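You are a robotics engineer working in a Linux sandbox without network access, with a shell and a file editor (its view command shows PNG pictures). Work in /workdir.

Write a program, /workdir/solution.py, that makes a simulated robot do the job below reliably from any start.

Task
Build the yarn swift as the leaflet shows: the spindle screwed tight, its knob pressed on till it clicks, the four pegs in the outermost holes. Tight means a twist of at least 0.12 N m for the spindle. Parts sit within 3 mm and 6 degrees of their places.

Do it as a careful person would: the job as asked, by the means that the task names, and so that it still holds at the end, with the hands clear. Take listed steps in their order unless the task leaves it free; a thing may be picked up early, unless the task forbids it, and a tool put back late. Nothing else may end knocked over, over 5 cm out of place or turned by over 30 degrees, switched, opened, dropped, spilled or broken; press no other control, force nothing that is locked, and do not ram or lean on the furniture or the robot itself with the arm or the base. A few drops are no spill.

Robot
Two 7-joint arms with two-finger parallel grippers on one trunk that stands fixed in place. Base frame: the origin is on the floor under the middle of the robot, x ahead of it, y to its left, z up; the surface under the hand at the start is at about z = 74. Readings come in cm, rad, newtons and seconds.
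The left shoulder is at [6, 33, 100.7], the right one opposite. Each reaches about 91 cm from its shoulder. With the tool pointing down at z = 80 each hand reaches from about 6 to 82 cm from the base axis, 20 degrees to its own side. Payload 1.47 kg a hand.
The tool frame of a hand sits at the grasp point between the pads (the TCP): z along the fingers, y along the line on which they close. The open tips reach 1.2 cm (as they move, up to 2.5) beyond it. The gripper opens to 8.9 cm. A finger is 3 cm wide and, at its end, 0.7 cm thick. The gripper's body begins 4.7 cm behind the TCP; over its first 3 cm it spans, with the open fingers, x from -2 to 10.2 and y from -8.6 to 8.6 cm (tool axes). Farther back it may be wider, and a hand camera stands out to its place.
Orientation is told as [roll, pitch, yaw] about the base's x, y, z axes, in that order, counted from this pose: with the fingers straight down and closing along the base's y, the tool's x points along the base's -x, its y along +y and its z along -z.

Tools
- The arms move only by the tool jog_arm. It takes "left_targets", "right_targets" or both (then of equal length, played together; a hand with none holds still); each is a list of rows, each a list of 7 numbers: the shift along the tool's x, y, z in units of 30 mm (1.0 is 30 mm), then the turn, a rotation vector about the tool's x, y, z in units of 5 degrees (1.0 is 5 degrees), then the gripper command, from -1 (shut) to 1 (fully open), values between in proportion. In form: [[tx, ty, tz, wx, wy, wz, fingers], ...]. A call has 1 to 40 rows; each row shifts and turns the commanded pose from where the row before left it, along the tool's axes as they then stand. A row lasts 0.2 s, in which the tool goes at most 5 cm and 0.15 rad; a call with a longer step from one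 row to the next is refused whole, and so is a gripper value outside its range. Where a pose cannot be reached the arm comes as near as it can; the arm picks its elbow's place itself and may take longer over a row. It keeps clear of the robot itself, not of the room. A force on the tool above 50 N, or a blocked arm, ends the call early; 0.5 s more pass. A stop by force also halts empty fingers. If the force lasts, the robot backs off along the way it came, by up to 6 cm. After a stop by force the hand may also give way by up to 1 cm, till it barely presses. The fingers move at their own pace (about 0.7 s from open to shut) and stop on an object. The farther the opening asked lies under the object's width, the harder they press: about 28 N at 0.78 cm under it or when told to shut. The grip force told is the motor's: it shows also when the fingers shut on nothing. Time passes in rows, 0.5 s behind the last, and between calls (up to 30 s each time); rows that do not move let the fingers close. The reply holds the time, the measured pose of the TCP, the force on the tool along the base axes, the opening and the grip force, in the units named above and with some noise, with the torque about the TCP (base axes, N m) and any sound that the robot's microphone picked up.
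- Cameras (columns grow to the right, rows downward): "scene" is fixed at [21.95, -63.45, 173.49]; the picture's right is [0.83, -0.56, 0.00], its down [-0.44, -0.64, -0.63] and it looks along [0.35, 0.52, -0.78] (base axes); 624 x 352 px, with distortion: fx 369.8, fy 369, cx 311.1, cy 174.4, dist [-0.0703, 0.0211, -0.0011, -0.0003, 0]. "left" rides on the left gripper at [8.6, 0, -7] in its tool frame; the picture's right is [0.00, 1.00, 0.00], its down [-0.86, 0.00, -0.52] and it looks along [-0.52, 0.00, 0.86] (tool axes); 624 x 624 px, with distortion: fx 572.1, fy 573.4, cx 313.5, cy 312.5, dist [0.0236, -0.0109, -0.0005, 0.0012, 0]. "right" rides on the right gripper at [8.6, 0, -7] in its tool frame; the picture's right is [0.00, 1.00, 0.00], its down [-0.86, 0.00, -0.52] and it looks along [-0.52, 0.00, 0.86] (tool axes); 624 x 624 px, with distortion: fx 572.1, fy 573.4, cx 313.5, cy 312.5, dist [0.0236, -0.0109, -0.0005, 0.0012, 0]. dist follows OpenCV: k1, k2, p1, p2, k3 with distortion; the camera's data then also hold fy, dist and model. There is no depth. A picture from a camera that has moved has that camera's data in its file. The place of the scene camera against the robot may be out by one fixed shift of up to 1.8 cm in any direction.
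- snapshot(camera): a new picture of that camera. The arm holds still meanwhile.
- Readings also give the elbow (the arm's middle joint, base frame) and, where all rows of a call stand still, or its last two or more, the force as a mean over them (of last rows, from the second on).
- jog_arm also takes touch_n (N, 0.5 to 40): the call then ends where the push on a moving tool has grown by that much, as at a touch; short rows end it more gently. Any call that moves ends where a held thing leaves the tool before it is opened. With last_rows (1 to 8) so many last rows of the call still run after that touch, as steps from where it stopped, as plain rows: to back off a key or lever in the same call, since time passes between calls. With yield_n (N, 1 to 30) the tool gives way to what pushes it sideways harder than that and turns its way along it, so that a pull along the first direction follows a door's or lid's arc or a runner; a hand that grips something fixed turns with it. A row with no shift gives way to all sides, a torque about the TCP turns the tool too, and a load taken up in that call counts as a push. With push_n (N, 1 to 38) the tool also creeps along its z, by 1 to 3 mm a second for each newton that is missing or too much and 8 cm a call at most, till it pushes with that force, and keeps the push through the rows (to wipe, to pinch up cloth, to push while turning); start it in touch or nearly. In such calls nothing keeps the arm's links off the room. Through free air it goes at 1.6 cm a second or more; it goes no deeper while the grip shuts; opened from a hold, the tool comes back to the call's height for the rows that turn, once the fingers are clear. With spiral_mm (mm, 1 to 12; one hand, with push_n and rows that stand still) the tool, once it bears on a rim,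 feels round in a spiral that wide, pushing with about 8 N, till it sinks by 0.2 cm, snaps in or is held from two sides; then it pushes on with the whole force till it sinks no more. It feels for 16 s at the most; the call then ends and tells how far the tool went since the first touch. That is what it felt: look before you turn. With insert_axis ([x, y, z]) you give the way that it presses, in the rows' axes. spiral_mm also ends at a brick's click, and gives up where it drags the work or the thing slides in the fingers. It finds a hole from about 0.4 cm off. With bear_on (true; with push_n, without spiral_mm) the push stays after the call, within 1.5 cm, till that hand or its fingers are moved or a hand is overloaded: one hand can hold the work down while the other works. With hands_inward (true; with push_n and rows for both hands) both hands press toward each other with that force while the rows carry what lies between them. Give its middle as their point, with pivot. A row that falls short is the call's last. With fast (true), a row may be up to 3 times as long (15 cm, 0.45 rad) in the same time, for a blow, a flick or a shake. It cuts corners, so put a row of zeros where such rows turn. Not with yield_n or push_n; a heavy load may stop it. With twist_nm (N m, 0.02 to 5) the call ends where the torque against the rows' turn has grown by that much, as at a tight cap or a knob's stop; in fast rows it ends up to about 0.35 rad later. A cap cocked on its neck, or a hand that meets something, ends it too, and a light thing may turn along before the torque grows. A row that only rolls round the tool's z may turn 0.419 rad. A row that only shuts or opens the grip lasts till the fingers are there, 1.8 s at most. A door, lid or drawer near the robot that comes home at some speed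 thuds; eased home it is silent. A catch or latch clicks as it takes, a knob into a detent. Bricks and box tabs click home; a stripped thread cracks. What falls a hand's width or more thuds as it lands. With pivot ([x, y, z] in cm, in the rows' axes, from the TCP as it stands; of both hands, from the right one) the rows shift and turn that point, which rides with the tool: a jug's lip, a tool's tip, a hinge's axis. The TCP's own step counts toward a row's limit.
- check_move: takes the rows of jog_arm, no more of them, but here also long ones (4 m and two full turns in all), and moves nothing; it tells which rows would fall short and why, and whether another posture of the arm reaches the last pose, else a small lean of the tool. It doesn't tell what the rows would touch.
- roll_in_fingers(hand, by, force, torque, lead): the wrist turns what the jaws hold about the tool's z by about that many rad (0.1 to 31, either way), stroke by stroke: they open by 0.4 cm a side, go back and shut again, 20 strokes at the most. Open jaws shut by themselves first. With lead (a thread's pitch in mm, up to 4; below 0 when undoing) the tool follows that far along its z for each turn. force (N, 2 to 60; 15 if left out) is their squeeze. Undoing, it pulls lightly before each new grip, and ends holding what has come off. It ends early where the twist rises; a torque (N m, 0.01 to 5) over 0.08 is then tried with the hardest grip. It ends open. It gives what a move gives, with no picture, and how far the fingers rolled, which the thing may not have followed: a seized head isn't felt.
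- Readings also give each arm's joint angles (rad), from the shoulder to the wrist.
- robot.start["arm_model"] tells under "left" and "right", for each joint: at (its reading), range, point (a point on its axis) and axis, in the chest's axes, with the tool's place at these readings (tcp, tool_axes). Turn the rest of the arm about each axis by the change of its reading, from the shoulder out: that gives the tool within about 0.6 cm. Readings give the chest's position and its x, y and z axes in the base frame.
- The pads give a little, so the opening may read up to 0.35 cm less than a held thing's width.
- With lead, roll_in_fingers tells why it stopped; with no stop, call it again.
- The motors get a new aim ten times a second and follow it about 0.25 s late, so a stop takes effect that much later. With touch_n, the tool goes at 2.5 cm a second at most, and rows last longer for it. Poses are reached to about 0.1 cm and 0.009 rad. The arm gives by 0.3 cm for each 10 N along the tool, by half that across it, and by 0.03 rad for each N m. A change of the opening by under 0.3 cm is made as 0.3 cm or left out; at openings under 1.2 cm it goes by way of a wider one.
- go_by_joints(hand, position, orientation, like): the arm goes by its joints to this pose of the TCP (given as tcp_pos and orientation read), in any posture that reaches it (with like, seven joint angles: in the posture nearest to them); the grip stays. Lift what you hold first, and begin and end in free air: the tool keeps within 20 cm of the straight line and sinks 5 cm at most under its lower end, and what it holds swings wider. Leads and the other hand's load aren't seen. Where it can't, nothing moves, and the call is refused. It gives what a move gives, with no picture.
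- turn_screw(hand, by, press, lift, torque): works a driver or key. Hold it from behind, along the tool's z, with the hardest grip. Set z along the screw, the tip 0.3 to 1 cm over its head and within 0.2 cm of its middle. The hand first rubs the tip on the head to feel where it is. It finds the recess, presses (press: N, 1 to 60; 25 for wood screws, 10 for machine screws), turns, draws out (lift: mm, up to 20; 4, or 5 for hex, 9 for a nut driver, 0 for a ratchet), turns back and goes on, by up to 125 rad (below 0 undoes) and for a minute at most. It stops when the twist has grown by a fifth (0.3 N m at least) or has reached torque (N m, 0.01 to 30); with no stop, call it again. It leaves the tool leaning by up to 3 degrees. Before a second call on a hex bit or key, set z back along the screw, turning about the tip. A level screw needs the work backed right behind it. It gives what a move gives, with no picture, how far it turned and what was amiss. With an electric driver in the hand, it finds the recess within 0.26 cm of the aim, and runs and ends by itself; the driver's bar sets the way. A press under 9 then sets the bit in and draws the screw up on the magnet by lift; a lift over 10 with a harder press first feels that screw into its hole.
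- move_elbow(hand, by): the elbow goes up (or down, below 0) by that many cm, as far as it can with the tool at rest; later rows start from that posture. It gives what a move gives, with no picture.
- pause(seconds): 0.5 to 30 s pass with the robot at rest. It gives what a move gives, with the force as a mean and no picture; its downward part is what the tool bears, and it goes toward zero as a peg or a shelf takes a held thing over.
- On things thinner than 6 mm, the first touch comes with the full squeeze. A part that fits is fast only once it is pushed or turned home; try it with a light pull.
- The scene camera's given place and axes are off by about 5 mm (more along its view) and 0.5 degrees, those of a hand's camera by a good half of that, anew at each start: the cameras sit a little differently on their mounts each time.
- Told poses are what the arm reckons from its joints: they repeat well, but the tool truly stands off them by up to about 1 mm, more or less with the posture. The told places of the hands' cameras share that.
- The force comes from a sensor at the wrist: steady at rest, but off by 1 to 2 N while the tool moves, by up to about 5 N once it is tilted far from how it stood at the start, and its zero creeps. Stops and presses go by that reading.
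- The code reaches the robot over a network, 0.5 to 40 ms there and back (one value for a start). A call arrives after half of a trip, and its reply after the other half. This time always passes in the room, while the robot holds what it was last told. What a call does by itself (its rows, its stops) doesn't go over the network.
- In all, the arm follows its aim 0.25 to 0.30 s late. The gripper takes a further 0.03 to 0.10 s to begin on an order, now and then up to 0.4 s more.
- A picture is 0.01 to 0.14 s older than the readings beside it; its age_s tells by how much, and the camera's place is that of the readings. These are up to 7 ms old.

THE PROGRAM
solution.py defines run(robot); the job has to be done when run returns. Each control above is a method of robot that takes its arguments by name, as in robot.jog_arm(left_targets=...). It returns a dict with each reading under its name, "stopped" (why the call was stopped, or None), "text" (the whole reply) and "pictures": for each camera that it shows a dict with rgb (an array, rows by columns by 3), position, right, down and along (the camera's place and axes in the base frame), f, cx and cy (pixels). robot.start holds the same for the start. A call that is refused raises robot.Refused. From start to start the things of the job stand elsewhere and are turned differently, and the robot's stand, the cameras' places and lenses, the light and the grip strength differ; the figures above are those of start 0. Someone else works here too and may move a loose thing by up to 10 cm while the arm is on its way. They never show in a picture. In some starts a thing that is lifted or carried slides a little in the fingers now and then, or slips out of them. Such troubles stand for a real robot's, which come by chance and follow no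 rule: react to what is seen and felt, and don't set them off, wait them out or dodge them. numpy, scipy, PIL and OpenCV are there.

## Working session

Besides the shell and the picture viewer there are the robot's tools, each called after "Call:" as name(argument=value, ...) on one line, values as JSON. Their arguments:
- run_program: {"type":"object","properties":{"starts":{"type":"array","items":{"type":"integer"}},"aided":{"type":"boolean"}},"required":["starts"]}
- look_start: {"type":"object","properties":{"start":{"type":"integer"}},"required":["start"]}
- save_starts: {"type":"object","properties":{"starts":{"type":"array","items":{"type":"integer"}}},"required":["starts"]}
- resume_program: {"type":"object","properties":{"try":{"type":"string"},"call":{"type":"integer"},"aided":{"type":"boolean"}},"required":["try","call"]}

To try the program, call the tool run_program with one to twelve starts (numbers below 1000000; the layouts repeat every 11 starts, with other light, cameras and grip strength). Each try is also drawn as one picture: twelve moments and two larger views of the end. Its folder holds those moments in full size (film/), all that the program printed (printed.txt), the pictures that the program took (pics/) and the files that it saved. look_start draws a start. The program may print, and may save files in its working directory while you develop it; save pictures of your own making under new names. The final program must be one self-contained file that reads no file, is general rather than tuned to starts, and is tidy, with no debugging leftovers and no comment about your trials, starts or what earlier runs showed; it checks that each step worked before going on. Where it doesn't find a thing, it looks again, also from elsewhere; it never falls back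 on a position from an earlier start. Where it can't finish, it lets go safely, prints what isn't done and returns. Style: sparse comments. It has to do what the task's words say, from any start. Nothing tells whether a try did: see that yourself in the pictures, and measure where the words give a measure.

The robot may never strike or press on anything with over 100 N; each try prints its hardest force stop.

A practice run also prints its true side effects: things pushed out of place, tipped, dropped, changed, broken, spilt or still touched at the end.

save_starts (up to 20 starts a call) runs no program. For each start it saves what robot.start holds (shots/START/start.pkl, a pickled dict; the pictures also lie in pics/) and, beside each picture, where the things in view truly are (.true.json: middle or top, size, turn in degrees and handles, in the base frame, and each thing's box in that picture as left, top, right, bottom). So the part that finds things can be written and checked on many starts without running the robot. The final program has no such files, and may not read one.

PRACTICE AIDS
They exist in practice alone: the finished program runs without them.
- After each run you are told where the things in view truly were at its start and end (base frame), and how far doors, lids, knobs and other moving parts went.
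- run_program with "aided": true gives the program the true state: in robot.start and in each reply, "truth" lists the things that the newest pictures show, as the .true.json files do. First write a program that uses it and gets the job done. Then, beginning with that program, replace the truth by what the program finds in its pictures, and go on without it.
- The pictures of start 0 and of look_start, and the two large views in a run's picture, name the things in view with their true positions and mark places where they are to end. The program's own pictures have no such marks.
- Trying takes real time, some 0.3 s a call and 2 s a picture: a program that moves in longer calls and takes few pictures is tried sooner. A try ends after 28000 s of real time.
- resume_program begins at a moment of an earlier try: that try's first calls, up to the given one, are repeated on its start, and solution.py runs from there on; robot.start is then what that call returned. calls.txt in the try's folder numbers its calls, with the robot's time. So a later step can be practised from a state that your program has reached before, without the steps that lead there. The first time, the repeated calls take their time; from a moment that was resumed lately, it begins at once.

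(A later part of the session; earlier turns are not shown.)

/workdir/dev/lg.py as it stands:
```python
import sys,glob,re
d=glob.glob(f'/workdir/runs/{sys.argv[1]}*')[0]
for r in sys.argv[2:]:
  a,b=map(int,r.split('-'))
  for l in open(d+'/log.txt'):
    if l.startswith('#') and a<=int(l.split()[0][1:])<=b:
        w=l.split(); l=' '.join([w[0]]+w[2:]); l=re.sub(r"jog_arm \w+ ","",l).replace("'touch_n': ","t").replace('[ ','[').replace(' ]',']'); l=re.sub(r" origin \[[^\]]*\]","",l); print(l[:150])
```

Call:
run_program(starts=[36,37,38,39,40,41,42,43,44,45,46], aided=true)

```text
start 36: the program ran to its end; ended at 1691 s after 714 calls; force stops 0; side effects: none; picture: runs/029_start36/film.png
truly, at the start (base frame, cm): cross foot middle [62.5, 35.0, 76.1], turned -90.0 degrees; glide washer middle [66.9, -13.9, 75.7], turned 107.0 degrees; blue swift arm middle [52.5, 29.5, 75.8], turned -90.0 degrees; white swift arm middle [43.3, -14.3, 75.6], turned 34.0 degrees; hub disc middle [81.1, -20.9, 75.3], turned 108.0 degrees; skein peg middle [80.3, -8.7, 79.7], turned -96.0 degrees; skein peg middle [70.3, -23.8, 79.7], turned 68.0 degrees; skein peg middle [68.0, -30.0, 76.0], turned -89.0 degrees; skein peg middle [79.3, -29.1, 79.7], turned -177.0 degrees; crank pin middle [67.4, 47.6, 78.0], turned 19.0 degrees; crank grip middle [75.2, 38.0, 76.7], turned 2.0 degrees; spindle middle [76.7, 4.3, 76.1], turned 47.0 degrees; spindle knob middle [68.6, -36.7, 75.2], turned 128.0 degrees; swift foot middle [65.0, 7.0, 76.1], turned -90.0 degrees; swift work board middle [65.0, 7.0, 75.4], turned -90.0 degrees
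truly, at the end (base frame, cm): skein peg middle [70.3, -23.8, 79.7], turned 68.0 degrees; skein peg middle [68.0, -30.0, 76.0], turned -90.0 degrees; crank pin middle [67.4, 47.6, 78.0], turned 19.0 degrees; spindle knob middle [28.2, 2.9, 75.2], turned -15.0 degrees
Trying again: the knob left the fingers.
Trying again: the knob is nowhere to be seen.
Trying again: the knob is nowhere to be seen.
Trying again: the knob is nowhere to be seen.
Trying again: the knob is nowhere to be seen.
Stopped: the knob is nowhere to be seen. Not done: knob, peg, peg, peg, peg, crank pin, crank grip.
calls 714 real 2328 cpu 166

start 37: the program ran to its end; ended at 1258 s after 582 calls; force stops 0; side effects: none; picture: runs/029_start37/film.png
truly, at the start (base frame, cm): cross foot middle [62.5, 30.0, 76.1], turned -90.0 degrees; glide washer middle [69.9, -18.3, 75.3], turned -22.0 degrees; blue swift arm middle [52.5, 24.5, 75.8], turned -90.0 degrees; white swift arm middle [43.2, -21.9, 75.4], turned 71.0 degrees; hub disc middle [81.2, -31.9, 75.3], turned 7.0 degrees; skein peg middle [70.6, -9.6, 79.7], turned -134.0 degrees; skein peg middle [64.5, -24.1, 80.3], turned 148.0 degrees; skein peg middle [82.6, -25.9, 78.8], turned -44.0 degrees; skein peg middle [75.6, -39.5, 78.8], turned 20.0 degrees; crank pin middle [68.0, 28.5, 78.0], turned 124.0 degrees; crank grip middle [78.8, 27.5, 76.7], turned -41.0 degrees; spindle middle [77.5, -0.1, 76.2], turned 144.0 degrees; spindle knob middle [68.7, -28.5, 76.1], turned -86.0 degrees; swift foot middle [65.0, 2.0, 76.1], turned -90.0 degrees; swift work board middle [65.0, 2.0, 75.4], turned -90.0 degrees
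truly, at the end (base frame, cm): cross foot middle [64.9, 1.8, 76.1], turned -1.0 degrees; blue swift arm middle [65.1, 1.8, 80.2], turned -46.0 degrees; white swift arm middle [65.0, 1.8, 80.2], turned -136.0 degrees; hub disc middle [65.0, 1.8, 81.5], turned 24.0 degrees; skein peg middle [76.1, 12.6, 84.3], turned 25.0 degrees; skein peg middle [53.9, -9.1, 84.3], turned 161.0 degrees; skein peg middle [54.2, 12.9, 84.3], turned -1.0 degrees; skein peg middle [75.9, -9.3, 84.3], turned 39.0 degrees; crank pin middle [60.7, -2.5, 82.6], turned 98.0 degrees; crank grip middle [65.0, -1.8, 79.1], turned 50.0 degrees; spindle knob middle [65.0, 1.8, 83.2], turned -42.0 degrees
Trying again: the fingers did not close on the washer as planned.
Trying again: dropped on purpose.
Trying again: dropped on purpose.
Trying again: no way was found to handle the crank grip.
Trying again: no way was found to handle the crank grip.
Trying again: no way was found to handle the crank grip.
Trying again: no way was found to handle the crank grip.
Stopped: no way was found to handle the crank grip. Not done: crank grip.
calls 582 real 2127 cpu 157

start 38: the program ran to its end; ended at 1444 s after 739 calls; force stops 0; side effects: none; picture: runs/029_start38/film.png
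truly, at the start (base frame, cm): cross foot middle [62.5, 40.0, 76.1], turned -90.0 degrees; glide washer middle [71.0, 7.9, 75.3], turned -9.0 degrees; blue swift arm middle [52.5, 34.5, 75.8], turned -90.0 degrees; white swift arm middle [49.2, -12.8, 75.8], turned -114.0 degrees; skein peg middle [78.0, 19.6, 79.7], turned 52.0 degrees; skein peg middle [79.9, -19.4, 79.7], turned 180.0 degrees; skein peg middle [77.5, -34.2, 75.1], turned 11.0 degrees; crank pin middle [81.0, 52.0, 78.0], turned -172.0 degrees; crank grip middle [68.6, 49.8, 76.7], turned -146.0 degrees; spindle middle [71.7, 20.1, 76.1], turned -21.0 degrees; swift foot middle [65.0, 12.0, 76.1], turned -90.0 degrees; swift work board middle [65.0, 12.0, 75.4], turned -90.0 degrees
truly, at the end (base frame, cm): cross foot middle [65.0, 12.2, 76.1], turned -177.0 degrees; blue swift arm middle [65.1, 12.1, 80.2], turned 139.0 degrees; white swift arm middle [65.1, 12.1, 80.2], turned -130.0 degrees; hub disc middle [65.1, 12.1, 81.5], turned -63.0 degrees; skein peg middle [75.0, 24.0, 84.3], turned -18.0 degrees; skein peg middle [76.7, 1.8, 84.3], turned 113.0 degrees; skein peg middle [53.4, 22.4, 84.3], turned -87.0 degrees; skein peg middle [55.1, 0.2, 84.3], turned 63.0 degrees; crank pin middle [61.2, 7.5, 82.6], turned 98.0 degrees; crank grip middle [61.3, 7.5, 83.7], turned 153.0 degrees; spindle knob middle [65.0, 12.1, 83.2], turned -28.0 degrees
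Trying again: dropped on purpose.
Trying again: the peg left the fingers.
Trying again: dropped on purpose.
The yarn swift is built.
calls 739 real 2450 cpu 170

start 39: the program ran to its end; ended at 1997 s after 842 calls; force stops 0; side effects: none; picture: runs/029_start39/film.png
truly, at the start (base frame, cm): cross foot middle [62.5, 25.0, 76.1], turned -90.0 degrees; glide washer middle [72.6, 4.0, 75.3], turned 91.0 degrees; blue swift arm middle [52.5, 19.5, 75.8], turned -90.0 degrees; white swift arm middle [57.2, -42.4, 75.8], turned -95.0 degrees; hub disc middle [70.6, -28.0, 75.3], turned -9.0 degrees; skein peg middle [74.3, -3.1, 79.7], turned 101.0 degrees; skein peg middle [64.8, -23.3, 76.2], turned -13.0 degrees; skein peg middle [81.6, -27.3, 79.7], turned 1.0 degrees; skein peg middle [82.6, -43.4, 78.8], turned -15.0 degrees; crank pin middle [73.0, 40.3, 77.1], turned -8.0 degrees; crank grip middle [66.7, 27.7, 76.7], turned -175.0 degrees; spindle middle [72.6, -9.5, 76.1], turned -64.0 degrees; spindle knob middle [66.9, -42.2, 76.1], turned 17.0 degrees; swift foot middle [65.0, -3.0, 76.1], turned -90.0 degrees; swift work board middle [65.0, -3.0, 75.4], turned -90.0 degrees
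truly, at the end (base frame, cm): skein peg middle [82.6, -43.4, 78.8], turned -15.0 degrees; crank grip middle [66.7, 27.7, 76.7], turned -175.0 degrees
Trying again: dropped on purpose.
Trying again: dropped on purpose.
Trying again: the peg is nowhere to be seen.
Trying again: the peg is nowhere to be seen.
Trying again: the peg is nowhere to be seen.
Trying again: the peg is nowhere to be seen.
Stopped: the peg is nowhere to be seen. Not done: peg, peg, peg, peg, crank pin, crank grip.
calls 842 real 2826 cpu 270

start 40: the program ran to its end; ended at 938 s after 466 calls; force stops 1, the hardest at 50 N; side effects: none; picture: runs/029_start40/film.png
truly, at the start (base frame, cm): cross foot middle [66.6, 53.2, 76.0], turned -137.0 degrees; glide washer middle [61.6, -4.1, 75.8], turned 147.0 degrees; blue swift arm middle [52.5, 34.5, 75.8], turned -90.0 degrees; white swift arm middle [52.5, -10.5, 75.8], turned -90.0 degrees; hub disc middle [81.9, -25.3, 75.3], turned 146.0 degrees; skein peg middle [73.6, -2.2, 79.7], turned -179.0 degrees; skein peg middle [60.9, -19.1, 79.7], turned 11.0 degrees; skein peg middle [81.4, -18.1, 79.7], turned 100.0 degrees; skein peg middle [71.4, -16.3, 79.7], turned -10.0 degrees; crank pin middle [67.4, 36.0, 78.0], turned 155.0 degrees; crank grip middle [72.1, 37.3, 76.7], turned -74.0 degrees; spindle middle [69.8, 29.5, 76.2], turned -97.0 degrees; spindle knob middle [63.8, -27.6, 76.1], turned -7.0 degrees; swift foot middle [65.0, 12.0, 76.1], turned -90.0 degrees; swift work board middle [65.0, 12.0, 75.4], turned -90.0 degrees
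truly, at the end (base frame, cm): cross foot middle [64.8, 12.2, 76.1], turned -178.0 degrees; blue swift arm middle [64.9, 12.3, 80.2], turned 137.0 degrees; white swift arm middle [64.8, 12.2, 80.2], turned -133.0 degrees; hub disc middle [64.8, 12.2, 81.5], turned 161.0 degrees; skein peg middle [75.5, 23.5, 84.3], turned -161.0 degrees; skein peg middle [54.2, 1.0, 84.3], turned -1.0 degrees; skein peg middle [53.4, 22.8, 84.3], turned 123.0 degrees; skein peg middle [76.2, 1.7, 84.3], turned 9.0 degrees; crank pin middle [60.7, 7.9, 82.6], turned 46.0 degrees; crank grip middle [60.7, 7.8, 83.7], turned -103.0 degrees; spindle knob middle [64.9, 12.2, 83.2], turned 55.0 degrees
Trying again: dropped on purpose.
Trying again: dropped on purpose.
The yarn swift is built.
calls 466 real 1740 cpu 105

start 41: the program ran to its end; ended at 1432 s after 695 calls; force stops 0; side effects: none; picture: runs/029_start41/film.png
truly, at the start (base frame, cm): cross foot middle [62.5, 40.0, 76.1], turned -90.0 degrees; glide washer middle [72.3, 6.4, 75.3], turned -111.0 degrees; blue swift arm middle [52.5, 34.5, 75.8], turned -90.0 degrees; white swift arm middle [48.4, -12.2, 75.8], turned 94.0 degrees; hub disc middle [80.7, -25.0, 75.3], turned 133.0 degrees; skein peg middle [69.1, -1.6, 77.0], turned -10.0 degrees; skein peg middle [70.6, -14.9, 79.7], turned -85.0 degrees; skein peg middle [83.0, -18.3, 78.8], turned -52.0 degrees; skein peg middle [71.2, -23.0, 79.7], turned 120.0 degrees; crank pin middle [69.7, 52.3, 78.0], turned 108.0 degrees; crank grip middle [70.4, 44.0, 76.7], turned -47.0 degrees; spindle middle [71.7, 29.1, 76.1], turned -133.0 degrees; spindle knob middle [79.2, -12.1, 76.1], turned 137.0 degrees; swift foot middle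 [65.0, 12.0, 76.1], turned -90.0 degrees; swift work board middle [65.0, 12.0, 75.4], turned -90.0 degrees
truly, at the end (base frame, cm): cross foot middle [64.8, 11.9, 76.1], turned 180.0 degrees; blue swift arm middle [64.8, 11.9, 80.2], turned 135.0 degrees; white swift arm middle [64.8, 11.9, 80.2], turned -134.0 degrees; hub disc middle [64.9, 11.9, 81.5], turned 151.0 degrees; skein peg middle [54.1, 0.7, 84.3], turned -119.0 degrees; skein peg middle [75.5, 23.2, 84.3], turned -30.0 degrees; skein peg middle [75.8, 0.9, 84.3], turned 34.0 degrees; skein peg middle [53.9, 22.9, 84.3], turned -179.0 degrees; crank pin middle [60.6, 7.6, 82.6], turned -179.0 degrees; crank grip middle [60.6, 7.6, 83.7], turned -122.0 degrees; spindle knob middle [64.9, 11.9, 83.2], turned -177.0 degrees
Trying again: dropped on purpose.
Trying again: dropped on purpose.
The yarn swift is built.
calls 695 real 2598 cpu 163

start 42: the program ran to its end; ended at 2220 s after 938 calls; force stops 0; side effects: none; picture: runs/029_start42/film.png
truly, at the start (base frame, cm): cross foot middle [62.5, 25.0, 76.1], turned -90.0 degrees; glide washer middle [69.0, -20.5, 75.3], turned 114.0 degrees; blue swift arm middle [52.5, 19.5, 75.8], turned -90.0 degrees; white swift arm middle [48.4, -28.5, 75.8], turned -56.0 degrees; hub disc middle [82.3, -30.6, 75.2], turned -140.0 degrees; skein peg middle [75.2, 3.9, 79.7], turned 154.0 degrees; skein peg middle [62.0, -34.1, 79.7], turned -82.0 degrees; skein peg middle [79.2, -37.9, 79.7], turned -93.0 degrees; skein peg middle [70.7, -40.6, 79.7], turned -159.0 degrees; crank pin middle [77.3, 35.4, 78.0], turned 174.0 degrees; crank grip middle [68.7, 27.0, 76.7], turned 67.0 degrees; spindle middle [69.5,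 12.3, 76.1], turned 106.0 degrees; spindle knob middle [71.3, -27.1, 76.1], turned 19.0 degrees
truly, at the end (base frame, cm): cross foot middle [62.0, -2.8, 76.1], turned 2.0 degrees; blue swift arm middle [62.1, -2.9, 80.2], turned 136.0 degrees; white swift arm middle [62.1, -2.9, 80.2], turned -132.0 degrees; hub disc middle [62.1, -2.8, 81.5], turned -53.0 degrees; skein peg middle [72.4, 8.7, 84.3], turned 161.0 degrees; skein peg middle [51.6, -14.4, 84.3], turned -54.0 degrees; skein peg middle [50.8, 7.8, 84.3], turned -62.0 degrees; skein peg middle [73.3, -13.5, 84.3], turned -155.0 degrees; crank pin middle [58.0, -7.3, 82.6], turned 119.0 degrees; crank grip middle [58.0, -7.2, 83.7], turned 17.0 degrees; spindle knob middle [62.1, -2.8, 83.2], turned 47.0 degrees
Trying again: the blue arm is nowhere to be seen.
Trying again: the blue arm does not go in.
Trying again: the blue arm does not go in.
Trying again: the blue arm does not go in.
Trying again: the blue arm does not go in.
Trying again: the fingers did not close on the hub disc as planned.
Trying again: dropped on purpose.
Trying again: dropped on purpose.
The yarn swift is built.
calls 938 real 4225 cpu 304

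start 43: the program ran to its end; ended at 4474 s after 1471 calls; force stops 0; side effects: none; picture: runs/029_start43/film.png
truly, at the start (base frame, cm): cross foot middle [62.5, 35.0, 76.1], turned -90.0 degrees; glide washer middle [78.4, -2.6, 75.3], turned 71.0 degrees; blue swift arm middle [52.5, 29.5, 75.8], turned -90.0 degrees; white swift arm middle [52.5, -15.5, 75.8], turned -90.0 degrees; hub disc middle [65.4, -24.2, 75.3], turned 10.0 degrees; skein peg middle [69.8, -1.7, 79.7], turned -79.0 degrees; skein peg middle [71.7, -33.0, 79.7], turned -27.0 degrees; skein peg middle [70.3, -25.6, 79.7], turned -78.0 degrees; skein peg middle [64.1, -15.8, 79.7], turned -99.0 degrees; crank pin middle [72.1, 36.8, 78.0], turned -159.0 degrees; crank grip middle [70.0, 44.6, 76.7], turned 57.0 degrees; spindle middle [77.4, 22.4, 76.2], turned 140.0 degrees; spindle knob middle [68.2, -18.3, 76.1], turned 86.0 degrees; swift foot middle [65.0, 7.0, 76.1], turned -90.0 degrees; swift work board middle [65.0, 7.0, 75.4], turned -90.0 degrees
truly, at the end (base frame, cm): cross foot middle [64.9, 7.0, 76.1], turned -179.0 degrees; glide washer middle [64.9, 7.0, 78.9], turned 70.0 degrees; blue swift arm middle [65.0, 7.0, 80.2], turned -44.0 degrees; white swift arm middle [65.1, 7.0, 80.2], turned -134.0 degrees; hub disc middle [65.0, 7.0, 81.5], turned 103.0 degrees; skein peg middle [71.7, -33.0, 79.7], turned -27.0 degrees; skein peg middle [70.3, -25.6, 79.7], turned -78.0 degrees; skein peg middle [64.1, -15.8, 79.7], turned -99.0 degrees; crank pin middle [72.1, 36.8, 78.0], turned -159.0 degrees; crank grip middle [70.0, 44.6, 76.7], turned 57.0 degrees; spindle middle [65.0, 7.0, 79.2], turned 69.0 degrees; spindle knob middle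 [58.9, 7.5, 78.5], turned 7.0 degrees; swift foot middle [65.0, 7.0, 76.1], turned -89.0 degrees; swift work board middle [65.0, 7.0, 75.4], turned -90.0 degrees; swift leaflet middle [93.6, 7.9, 87.3], turned -89.0 degrees
Trying again: the spindle left the fingers.
Trying again: dropped on purpose.
Trying again: a step failed time and again.
Trying again: a step failed time and again.
Trying again: a step failed time and again.
  self.assemble()
    ~~~~~~~~~~~~~^^
  File "solution.py", line 2084, in assemble
    self.mount(self.missing[0])
    ~~~~~~~~~~^^^^^^^^^^^^^^^^^
  File "solution.py", line 2097, in mount
    self.insist(self.press)
    ~~~~~~~~~~~^^^^^^^^^^^^
  File "solution.py", line 1775, in insist
    if step():
       ~~~~^^
  File "solution.py", line 2262, in f
    try: r = old(*a, **k)
             ~~~^^^^^^^^^
  File "solution.py", line 2160, in press
    self.bring(knob, [Station(self.spindle, Pose([0, 0, 6.85]), 0.85)])
    ~~~~~~~~~~^^^^^^^^^^^^^^^^^^^^^^^^^^^^^^^^^^^^^^^^^^^^^^^^^^^^^^^^^
  File "solution.py", line 2262, in f
    try: r = old(*a, **k)
             ~~~^^^^^^^^^
  File "solution.py", line 1964, in bring
    self.insist(step)
    ~~~~~~~~~~~^^^^^^
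  File "solution.py", line 1774, in insist
    self.recover()
    ~~~~~~~~~~~~^^
  File "solution.py", line 2261, in f
    x = before and before(*a, **k)
                   ~~~~~~^^^^^^^^^
  File "solution.py", line 2304, in <lambda>
    _wrap(Builder, 'recover', lambda c: time.time() - _S['t0'] > 5400 and 1 / 0)
                                                                          ~~^~~
ZeroDivisionError: division by zero

calls 1471 real 5420 cpu 907

start 44: the program ran to its end; ended at 1393 s after 680 calls; force stops 0; side effects: none; picture: runs/029_start44/film.png
truly, at the start (base frame, cm): cross foot middle [64.6, 30.6, 76.1], turned 80.0 degrees; glide washer middle [62.8, -19.2, 75.8], turned -37.0 degrees; blue swift arm middle [52.5, 19.5, 75.8], turned -90.0 degrees; white swift arm middle [52.0, -23.1, 75.8], turned 72.0 degrees; hub disc middle [68.7, -31.4, 75.3], turned 74.0 degrees; skein peg middle [78.9, -3.6, 79.7], turned -43.0 degrees; skein peg middle [70.0, -25.3, 79.7], turned 75.0 degrees; skein peg middle [79.0, -29.3, 79.7], turned 5.0 degrees; skein peg middle [68.4, -40.6, 79.7], turned -117.0 degrees; crank pin middle [74.4, 36.6, 78.0], turned 73.0 degrees; crank grip middle [78.8, 40.9, 75.8], turned 77.0 degrees; spindle middle [71.0, 9.8, 76.2], turned -13.0 degrees; spindle knob middle [62.5, -48.7, 75.2], turned 168.0 degrees; swift foot middle [65.0, -3.0, 76.1], turned -90.0 degrees; swift work board middle [65.0, -3.0, 75.4], turned -90.0 degrees
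truly, at the end (base frame, cm): cross foot middle [65.1, -3.3, 76.1], turned 0.0 degrees; blue swift arm middle [65.2, -3.3, 80.2], turned -45.0 degrees; white swift arm middle [65.2, -3.2, 80.2], turned -135.0 degrees; hub disc middle [65.1, -3.3, 81.5], turned 73.0 degrees; skein peg middle [76.2, 7.7, 84.3], turned -31.0 degrees; skein peg middle [76.2, -14.2, 84.3], turned 77.0 degrees; skein peg middle [54.2, -14.2, 84.3], turned 24.0 degrees; skein peg middle [54.2, 7.7, 84.3], turned -54.0 degrees; crank pin middle [60.9, -7.5, 82.6], turned 44.0 degrees; crank grip middle [69.7, -14.6, 75.9], turned 39.0 degrees; spindle knob middle [65.2, -3.3, 83.2], turned 139.0 degrees
Trying again: the knob does not go in.
Trying again: dropped on purpose.
Trying again: dropped on purpose.
Trying again: no way was found to handle the crank grip.
Trying again: no way was found to handle the crank grip.
Trying again: no way was found to handle the crank grip.
Trying again: no way was found to handle the crank grip.
Stopped: no way was found to handle the crank grip. Not done: crank grip.
calls 680 real 2252 cpu 175

start 45: the program ran to its end; ended at 1208 s after 605 calls; force stops 0; side effects: none; picture: runs/029_start45/film.png
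truly, at the start (base frame, cm): cross foot middle [62.5, 25.0, 76.1], turned -90.0 degrees; glide washer middle [75.1, -9.1, 75.3], turned -67.0 degrees; blue swift arm middle [52.5, 19.5, 75.8], turned -90.0 degrees; white swift arm middle [52.5, -25.5, 75.8], turned -90.0 degrees; hub disc middle [69.8, -34.3, 75.3], turned -147.0 degrees; skein peg middle [70.6, -21.2, 79.7], turned 99.0 degrees; skein peg middle [64.0, -25.3, 76.1], turned -1.0 degrees; skein peg middle [68.0, -26.3, 79.7], turned -89.0 degrees; skein peg middle [68.9, -42.8, 79.7], turned -48.0 degrees; crank pin middle [70.7, 33.8, 78.0], turned -105.0 degrees; crank grip middle [67.2, 28.8, 76.7], turned 107.0 degrees; spindle middle [71.4, 6.6, 76.1], turned -176.0 degrees; spindle knob middle [81.1, -36.8, 76.1], turned -1.0 degrees; swift foot middle [65.0, -3.0, 76.1], turned -90.0 degrees; swift work board middle [65.0, -3.0, 75.4], turned -90.0 degrees
truly, at the end (base frame, cm): cross foot middle [65.0, -3.0, 76.1], turned -178.0 degrees; blue swift arm middle [65.0, -3.0, 80.2], turned -42.0 degrees; white swift arm middle [65.0, -3.0, 80.2], turned -133.0 degrees; hub disc middle [65.0, -3.0, 81.5], turned -77.0 degrees; skein peg middle [75.6, 8.4, 84.3], turned 157.0 degrees; skein peg middle [76.6, -13.3, 84.3], turned -81.0 degrees; skein peg middle [53.4, 7.4, 84.3], turned 60.0 degrees; crank pin middle [61.0, -7.4, 82.6], turned -136.0 degrees; crank grip middle [61.0, -7.3, 83.7], turned 91.0 degrees; spindle knob middle [65.0, -3.0, 83.2], turned 30.0 degrees
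Trying again: the fingers met something on their way to the white arm.
Trying again: dropped on purpose.
Trying again: dropped on purpose.
The yarn swift is built.
calls 605 real 2109 cpu 139

start 46: the program ran to its end; ended at 1677 s after 709 calls; force stops 0; side effects: none; picture: runs/029_start46/film.png
truly, at the start (base frame, cm): cross foot middle [62.3, 31.7, 76.1], turned 101.0 degrees; glide washer middle [74.4, -11.0, 75.3], turned -132.0 degrees; blue swift arm middle [52.5, 19.5, 75.8], turned -90.0 degrees; white swift arm middle [56.5, -43.9, 75.7], turned 85.0 degrees; hub disc middle [65.4, -41.7, 75.3], turned -39.0 degrees; skein peg middle [65.4, 11.6, 79.7], turned -93.0 degrees; skein peg middle [80.7, -44.8, 78.8], turned -120.0 degrees; skein peg middle [64.4, -36.2, 79.7], turned -141.0 degrees; skein peg middle [87.5, -33.4, 75.1], turned 115.0 degrees; crank pin middle [70.4, 29.2, 78.0], turned -114.0 degrees; crank grip middle [81.2, 25.6, 76.7], turned 38.0 degrees; spindle middle [73.8, 11.8, 76.1], turned -106.0 degrees; spindle knob middle [68.4, -26.3, 76.1], turned -174.0 degrees; swift foot middle [65.0, -3.0, 76.1], turned -90.0 degrees; swift work board middle [65.0, -3.0, 75.4], turned -90.0 degrees
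truly, at the end (base frame, cm): cross foot middle [65.1, -3.0, 76.1], turned 180.0 degrees; blue swift arm middle [65.1, -3.0, 80.2], turned -74.0 degrees; white swift arm middle [65.1, -3.0, 80.2], turned -163.0 degrees; hub disc middle [65.2, -3.0, 81.5], turned 2.0 degrees; skein peg middle [79.9, 1.6, 84.3], turned -111.0 degrees; skein peg middle [50.3, -7.5, 84.3], turned -127.0 degrees; skein peg middle [60.9, 12.0, 84.3], turned -128.0 degrees; skein peg middle [83.5, -13.2, 75.1], turned -175.0 degrees; crank pin middle [70.4, 29.2, 78.0], turned -114.0 degrees; crank grip middle [81.2, 25.6, 76.7], turned 38.0 degrees; spindle knob middle [65.1, -3.0, 83.2], turned -145.0 degrees
Trying again: dropped on purpose.
Trying again: no way was found to handle the peg.
Trying again: no way was found to handle the peg.
Trying again: no way was found to handle the peg.
Trying again: no way was found to handle the peg.
Stopped: no way was found to handle the peg. Not done: peg, crank pin, crank grip.
calls 709 real 2604 cpu 243
```

```bash
cd /workdir; python3 dev/sum.py 029_start36 029_start37 029_start42 029_start44 029_start45 | cut -c1-330
```

```text
== 029_start36
 cross_foot#39 spindle#39 spindle#104tttttttTT washer#191 blue_arm#214 white_arm#236 hub_disc#256 knob#278v
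#58 LOSE spindle [42.55 7.13 75.35]
#58 FOUND spindle [42.82 6.77 75.29] tilt 103 q0.70
#70 359s   hold spindle mid [0.04 0.   0.78] origin [-0.48  0.01 -0.19] rot [ 0.1 16.4  0.1] q0.78  |err [0.06 0.04 0.03] tilt 119.4/118
#117 484s   hold spindle mid [0.01 0.   0.23] origin [0.   0.01 0.24] rot [-0.1 -0.1  0.1] q0.65  |err [-0.1  -0.24 -0.1 ] tilt 0.2/0
#284 EXAMINED [ 68.48 -36.66 75.24] |err [-0.12 0.04 0.04] tilt 127.0/122
#293 TEXT heard: thud stopped in row 23 (right hand): the held thing left the tool; the commanded pose is now the measur
#293 LOSE knob [69.68 -9.48 88.48]
#293 TROUBLE in glide : the knob left the fingers
#377 TROUBLE in recover : the knob is nowhere to be seen
#714 2328s END pics 249 cpu 166
== 029_start37
 cross_foot#67 spindle#67 spindle#132tttttttTT washer#225s blue_arm#261 white_arm#284 hub_disc#307 knob#327! peg#360v/4 peg#430/4 peg#456/4 peg#481/4 crank_pin#503/4 crank_grip#527
#67 FOUND peg [ 82.73 -25.83 78.8 ] tilt 0 q0.49
#91 LOSE spindle [42.52 2.02 75.24]
#91 FOUND spindle [42.68 1.7 75.29] tilt 103 q0.58
#236 TROUBLE in grip : the fingers did not close on the washer as planned
#240 LOSE washer [ 69.99 -18.24 75.32]
#240 FOUND washer [ 69.12 -23.86 75.34] tilt 1 q0.62
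#333 EXAMINED [ 68.76 -28.47 76.04] |err [ 0.06 0.03 -0.06] tilt 0.0/0
#377 LOSE peg [78.86 13.26 88.56]
#384 FOUND peg [81.74 18.59 75.9 ] tilt 94 q0.84
#542 TEXT heard: thud
#542 LOSE crank grip [64.43 -7.11 89.81]
#549 FOUND crank grip [64.95 -1.78 79.09] tilt 0 q0.63
#549 LOSE crank grip [64.95 -1.78 79.09]
#549 TROUBLE in unblock : no way was found to handle the crank grip
#557 FOUND crank grip [64.93 -1.77 79.08] tilt 0 q0.64
#557 LOSE crank grip [64.93 -1.77 79.08]
#557 TROUBLE in unblock : no way was found to handle the crank grip
#565 FOUND crank grip [64.91 -1.77 79.09] tilt 0 q0.62
#565 LOSE crank grip [64.91 -1.77 79.09]
#565 TROUBLE in unblock : no way was found to handle the crank grip
#573 FOUND crank grip [64.89 -1.76 79.1 ] tilt 0 q0.63
#573 LOSE crank grip [64.89 -1.76 79.1 ]
#573 TROUBLE in unblock : no way was found to handle the crank grip
#581 FOUND crank grip [64.86 -1.75 79.08] tilt 0 q0.64
#581 LOSE crank grip [64.86 -1.75 79.08]
#581 TROUBLE in unblock : no way was found to handle the crank grip
#582 2127s END pics 143 cpu 157
== 029_start42
 cross_foot#39 spindle#59tttttttTT washer#148 blue_arm#167sssssssssssss white_arm#620 hub_disc#644 knob#714! peg#750/4 peg#775/4 peg#821/4 peg#842/4 crank_pin#867/4 crank_grip#892/4
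#189 LOSE blue arm [64.66 -2.31 79.91]
#272 TROUBLE in recover : the blue arm is nowhere to be seen
#356 FOUND blue arm [69.35 -7.75 80.17] tilt 0 q0.38
#382 NOT IN off [-0.28 -0.32 4.11]
#395 NOT IN off [-0.35 0.03 3.94]
#407 NOT IN off [0.29 0.17 3.84]
#407 TROUBLE in leave : the blue arm does not go in
#407 REFUGE board [42.5 13.06 73.99]
#442 NOT IN off [ 0.02 -0.31 4.12]
#454 NOT IN off [0.26 0.07 4.04]
#466 NOT IN off [-0.01 -0.19 4.01]
#466 TROUBLE in leave : the blue arm does not go in
#466 REFUGE board [42.5 13.06 73.99]
#499 NOT IN off [ 0.25 -0.07 3.91]
#508 NOT IN off [-0.1 0.35 3.93]
#520 NOT IN off [0.27 0.08 3.91]
#520 TROUBLE in leave : the blue arm does not go in
#520 REFUGE board [42.5 23.06 73.99]
#553 NOT IN off [0.04 0.26 3.88]
#555 3075s   hold blue arm mid [-0.35  0.04 -0.36] origin [-0.34  0.15 -0.37] rot [-6.9  0.4  0.5] q0.41  |err [ 5.16 -5.07  0.47] tilt 7.0/3 dyaw -0.
#563 NOT IN off [-0.08 -0.09 4.22]
#575 NOT IN off [-0.09 -0.27 4.11]
#575 TROUBLE in leave : the blue arm does not go in
#575 REFUGE board [42.5 13.06 74.49]
#593 LOSE blue arm [42.41 12.78 74.65]
#600 FOUND blue arm [42.45 5.78 74.89] tilt 0 q0.74
#654 TROUBLE in grip : the fingers did not close on the hub disc as planned
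#658 LOSE hub disc [ 82.44 -30.54 75.09]
#658 FOUND hub disc [ 84.92 -31.48 74.4 ] tilt 0 q0.74
#675 LOSE hub disc [61.95 2.54 85.11]
#683 FOUND hub disc [60.64 2.8 77.68] tilt 0 q0.56
#683 SWIVEL blue arm 11.270213397818805
#721 EXAMINED [ 71.24 -27.06 76.04] |err [-0.16 0.04 -0.06] tilt 0.0/0
#790 TEXT heard: thud
#790 LOSE peg [ 59.05 -14.23 88.5 ]
#796 FOUND peg [ 59.13 -14.23 79.69] tilt 2 q0.76
#922 SWIVEL blue arm -11.396044031684822
#932 trued False foot [62.03 -2.69 74.9 ] -87.9 facing -90.0 rotor -43.7 []
#937 trued True foot [61.98 -2.81 74.9 ] -88.0 facing -90.0 rotor -43.4 []
#938 4225s END pics 245 cpu 304
== 029_start44
 cross_foot#39 spindle#60vtttttttTT washer#175 blue_arm#195 white_arm#217 hub_disc#240 knob#258v/3! peg#477/4 peg#503/4 peg#525/4 peg#574/4 crank_pin#599/4 crank_grip#625
#64 LOSE spindle [70.91 9.8 76.2 ]
#64 FOUND spindle [70.99 10.46 76.22] tilt 103 q0.78
#81 LOSE spindle [42.55 -2.94 75.23]
#81 FOUND spindle [42.9 -2.61 75.29] tilt 103 q0.65
#264 EXAMINED [ 62.35 -48.78 75.22] |err [-0.15 -0.08 0.02] tilt 135.0/143
#292 EXAMINED [58.42 3.32 82.22] |err [-0.28 -0.28 -0.08] tilt 0.0/89
#327 NOT IN off [ 0.01 -0.17 1.37]
#370 NOT IN off [ 0.16 -0.09 1.36]
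#370 TROUBLE in leave : the knob does not go in
#370 REFUGE board [42.53 4.98 74. ]
#380 LOSE knob [42.54 4.93 75.25]
#380 FOUND knob [43.82 7.23 75.34] tilt 52 q0.74
#387 EXAMINED [43.96 7.26 75.15] |err [-0.14 -0.04 0.05] tilt 167.0/165
#414 EXAMINED [ 58.57 -10.07 82.44] |err [-0.13 0.03 0.04] tilt 75.0/82
#433 LOSE knob [42.54 -2.98 75.53]
#433 FOUND knob [42.27 -2.27 75.15] tilt 0 q0.71
#439 EXAMINED [42.22 -2.3 75.15] |err [-0.08 -0. -0.05] tilt 0.0/0
#540 LOSE peg [57.17 4.51 87.95]
#548 FOUND peg [57.14 4.53 85.86] tilt 0 q0.71
#640 TEXT heard: thud
#640 LOSE crank grip [66.35 -8.92 89.97]
#647 FOUND crank grip [ 69.54 -14.74 75.95] tilt 90 q0.81
#647 LOSE crank grip [ 69.54 -14.74 75.95]
#647 TROUBLE in unblock : no way was found to handle the crank grip
#655 FOUND crank grip [ 69.54 -14.74 75.95] tilt 90 q0.83
#655 LOSE crank grip [ 69.54 -14.74 75.95]
#655 TROUBLE in unblock : no way was found to handle the crank grip
#663 FOUND crank grip [ 69.53 -14.74 75.95] tilt 90 q0.82
#663 LOSE crank grip [ 69.53 -14.74 75.95]
#663 TROUBLE in unblock : no way was found to handle the crank grip
#671 FOUND crank grip [ 69.53 -14.75 75.95] tilt 90 q0.83
#671 LOSE crank grip [ 69.53 -14.75 75.95]
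#671 TROUBLE in unblock : no way was found to handle the crank grip
#679 FOUND crank grip [ 69.52 -14.75 75.95] tilt 91 q0.83
#679 LOSE crank grip [ 69.52 -14.75 75.95]
#679 TROUBLE in unblock : no way was found to handle the crank grip
#680 2252s END pics 153 cpu 175
== 029_start45
 cross_foot#39/3 spindle#71vtttttttTT washer#192 blue_arm#210 white_arm#233 hub_disc#267 knob#311! peg#345/4 peg#371/4 peg#394/4 peg#441v/4 crank_pin#488/4 crank_grip#513/4 crank_grip#542 crank_pin#550 crank_grip#550 crank_grip#576/4
#93 LOSE spindle [42.48 -2.99 75.29]
#100 FOUND spindle [42.21 -3.01 75.29] tilt 103 q0.63
#114 487s   hold spindle mid [0.3  0.01 0.37] origin [0.29 0.03 0.38] rot [-0.2 -0.1  0.2] q0.67  |err [-0.03 -0.17 -0.1 ] tilt 0.3/0
#240 TROUBLE in grip : the fingers met something on their way to the white arm
#244 LOSE white arm [ 52.58 -25.42 75.8 ]
#244 FOUND white arm [ 56.56 -28.77 75.81] tilt 0 q0.83
#281 LOSE hub disc [67.54 -3.94 85.88]
#289 FOUND hub disc [67.7 -3.81 81.5 ] tilt 4 q0.82
#317 EXAMINED [ 81.21 -36.68 76.05] |err [ 0.11 0.12 -0.05] tilt 0.0/0
#409 LOSE peg [53.68 12.53 87.77]
#416 FOUND peg [53.68 12.57 79.69] tilt 0 q0.79
#542 LOSE crank grip [60.98 -7.43 83.83]
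#542 trued True foot [65.02 -2.94 74.88] -87.8 facing -89.8 rotor -41.7 ['crank grip']
#550 LOSE crank pin [61.02 -7.44 82.65]
#550 FOUND crank grip [61. -7.44 83.99] tilt 1 q0.67
#550 FOUND crank pin [61.03 -7.48 82.94] tilt 0 q0.56
#604 trued True foot [65.02 -2.94 74.88] -87.8 facing -89.8 rotor -41.8 []
#605 2109s END pics 141 cpu 139
```

```bash
cd /workdir && python3 dev/lg.py 029_start42 160-200 | cut -c1-200 | head -60; python3 dev/lg.py 029_start42 345-372 | cut -c1-200 | head -30
```

```text
#160 truth glide washer [65.1, -3.0, 84.4] tilt 1
#160 hold washer mid [0. -0. 0.] rot [-0. 0. -0.] q0.64 |err [-0.12 -0.15 -0.05] tilt 0.9/1
#160 inspect right 2 offset [0.02 0.1 0.07] foot |err [-0.06 -0.08 -0.] tilt 0.4/0 dyaw 0.3
#160 insert lean0u yaw-150 told seat [65.02 -3.06 80.89]
#163 24 {t3} p [65.1 -3. 80.92] F [-0.9 0. 3.5] T [-0.01, -0.04, 0.02] w 4.16
#163 inserted off [0.08 0.06 0.03]
#167 truth glide washer [65.1, -3.0, 78.9] tilt 0
#167 inspect right 1 offset [-0.06 0.1 0.02] washer q0.54 at [64.99 -2.93 78.89] |err [-0.11 0.07 -0.01] tilt 0.5/0
#167 BRING blue arm [52.46 19.56 75.76] 1
#167 plan blue arm 0.1 left w3.0 c0.0 lean0d yaw90 -> spindle goal
#172 inspect left 2 offset [-0.05 -0.17 -0.01] blue arm q0.80 at [52.49 19.53 75.79] |err [-0.01 0.03 -0.01] tilt 0.6/0 dyaw 0.1
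#172 plan blue arm -1.4 left w3.0 c0.0 lean1u yaw90 -> spindle goal
#176 taken w 3.0 grip 23.6
#178 truth blue swift arm [59.5, -8.7, 86.7] tilt 1
#178 hold blue arm mid [0.01 -0.01 0.01] rot [-0.3 0.1 -0.] q0.62 |err [-0.05 0.19 0.04] tilt 0.3/1 dyaw 0.5
#180 truth blue swift arm [65.0, -2.9, 84.9] tilt 1
#180 hold blue arm mid [-0. 0. 0.02] rot [-0. -0.1 -0.] q0.63 |err [-0.04 0.19 -0.01] tilt 0.3/1 dyaw 0.5
#180 inspect left 2 offset [-0.08 -0. -0.04] foot |err [-0.05 0.05 -0.] tilt 0.4/0 dyaw 0.4
#180 insert lean1u yaw136 told seat [62.53 -0.42 82.04]
#183 20 {t3} row 11 : TOUCH p [62.52 -0.46 84.62] F [-0.4 0.4 -0.2] T [0.04, 0.06, 0.03] w 3.0
#184 14 {t6} row 4 : TOUCH p [62.48 -0.46 84.54] F [0. 0.2 -1.1] T [0.05, 0.11, 0.01] w 3.0
#185 3 {'push_n': 4} p [62.39 0.34 81.77] F [-1.1 0.7 2.8] T [0.0, 0.04, 0.0] w 3.0
#185 inserted off [-0.14 0.76 -0.27]
#189 truth blue swift arm [64.8, -2.5, 80.2] tilt 0
#189 LOSE blue arm [64.66 -2.31 79.91]
#189 inspect left 1 offset [-0.11 -0.03 -0.09] blue arm q0.66 at [64.66 -2.31 79.91] |err [-0.14 0.19 -0.29] tilt 0.5/0 dyaw 0.3 LOST ['blue arm']
#356 FOUND blue arm [69.35 -7.75 80.17] tilt 0 q0.38
#356 plan blue arm 0.3 left w3.0 c0.0 lean10u yaw131 -> spindle goal
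#361 inspect left 2 offset [-0.09 -0.04 -0.07] blue arm q0.47 at [69.54 -7.89 80.15] |err [4.74 -5.39 -0.05] tilt 4.0/0 dyaw 0.1
#361 plan blue arm -1.2 left w3.0 c0.0 lean11u yaw130 -> spindle goal
#366 taken w 3.0 grip 23.7
#368 truth cross foot [61.8, -2.7, 76.1] tilt 0
#368 truth glide washer [61.8, -2.7, 78.9] tilt 0
#368 truth blue swift arm [53.7, -2.9, 86.8] tilt 1
#368 truth spindle [61.8, -2.7, 79.2] tilt 0
#368 truth swift foot [61.8, -2.7, 76.1] tilt 0
#368 hold blue arm mid [0.01 -0.01 -0.03] rot [-0. 0.5 -0.1] q0.23 |err [5.26 -4.91 0.04] tilt 0.8/1 dyaw 0.4
#370 truth blue swift arm [59.4, 2.5, 84.9] tilt 1
#370 hold blue arm mid [-0. 0. 0.01] rot [-0. -0.2 0.1] q0.22 |err [5.24 -4.83 0.05] tilt 0.8/1 dyaw -0.2
#370 inspect left 2 offset [-0.07 -0. -0.01] foot |err [-0.06 0.09 -0.] tilt 0.4/0 dyaw 0.2
#372 truth blue swift arm [61.7, 8.4, 87.0] tilt 1
#372 hold blue arm mid [0. -0. -0.01] rot [-0. 0.1 -0.] q0.22 |err [5.27 -4.87 -0.08] tilt 0.3/1 dyaw 0.2
```

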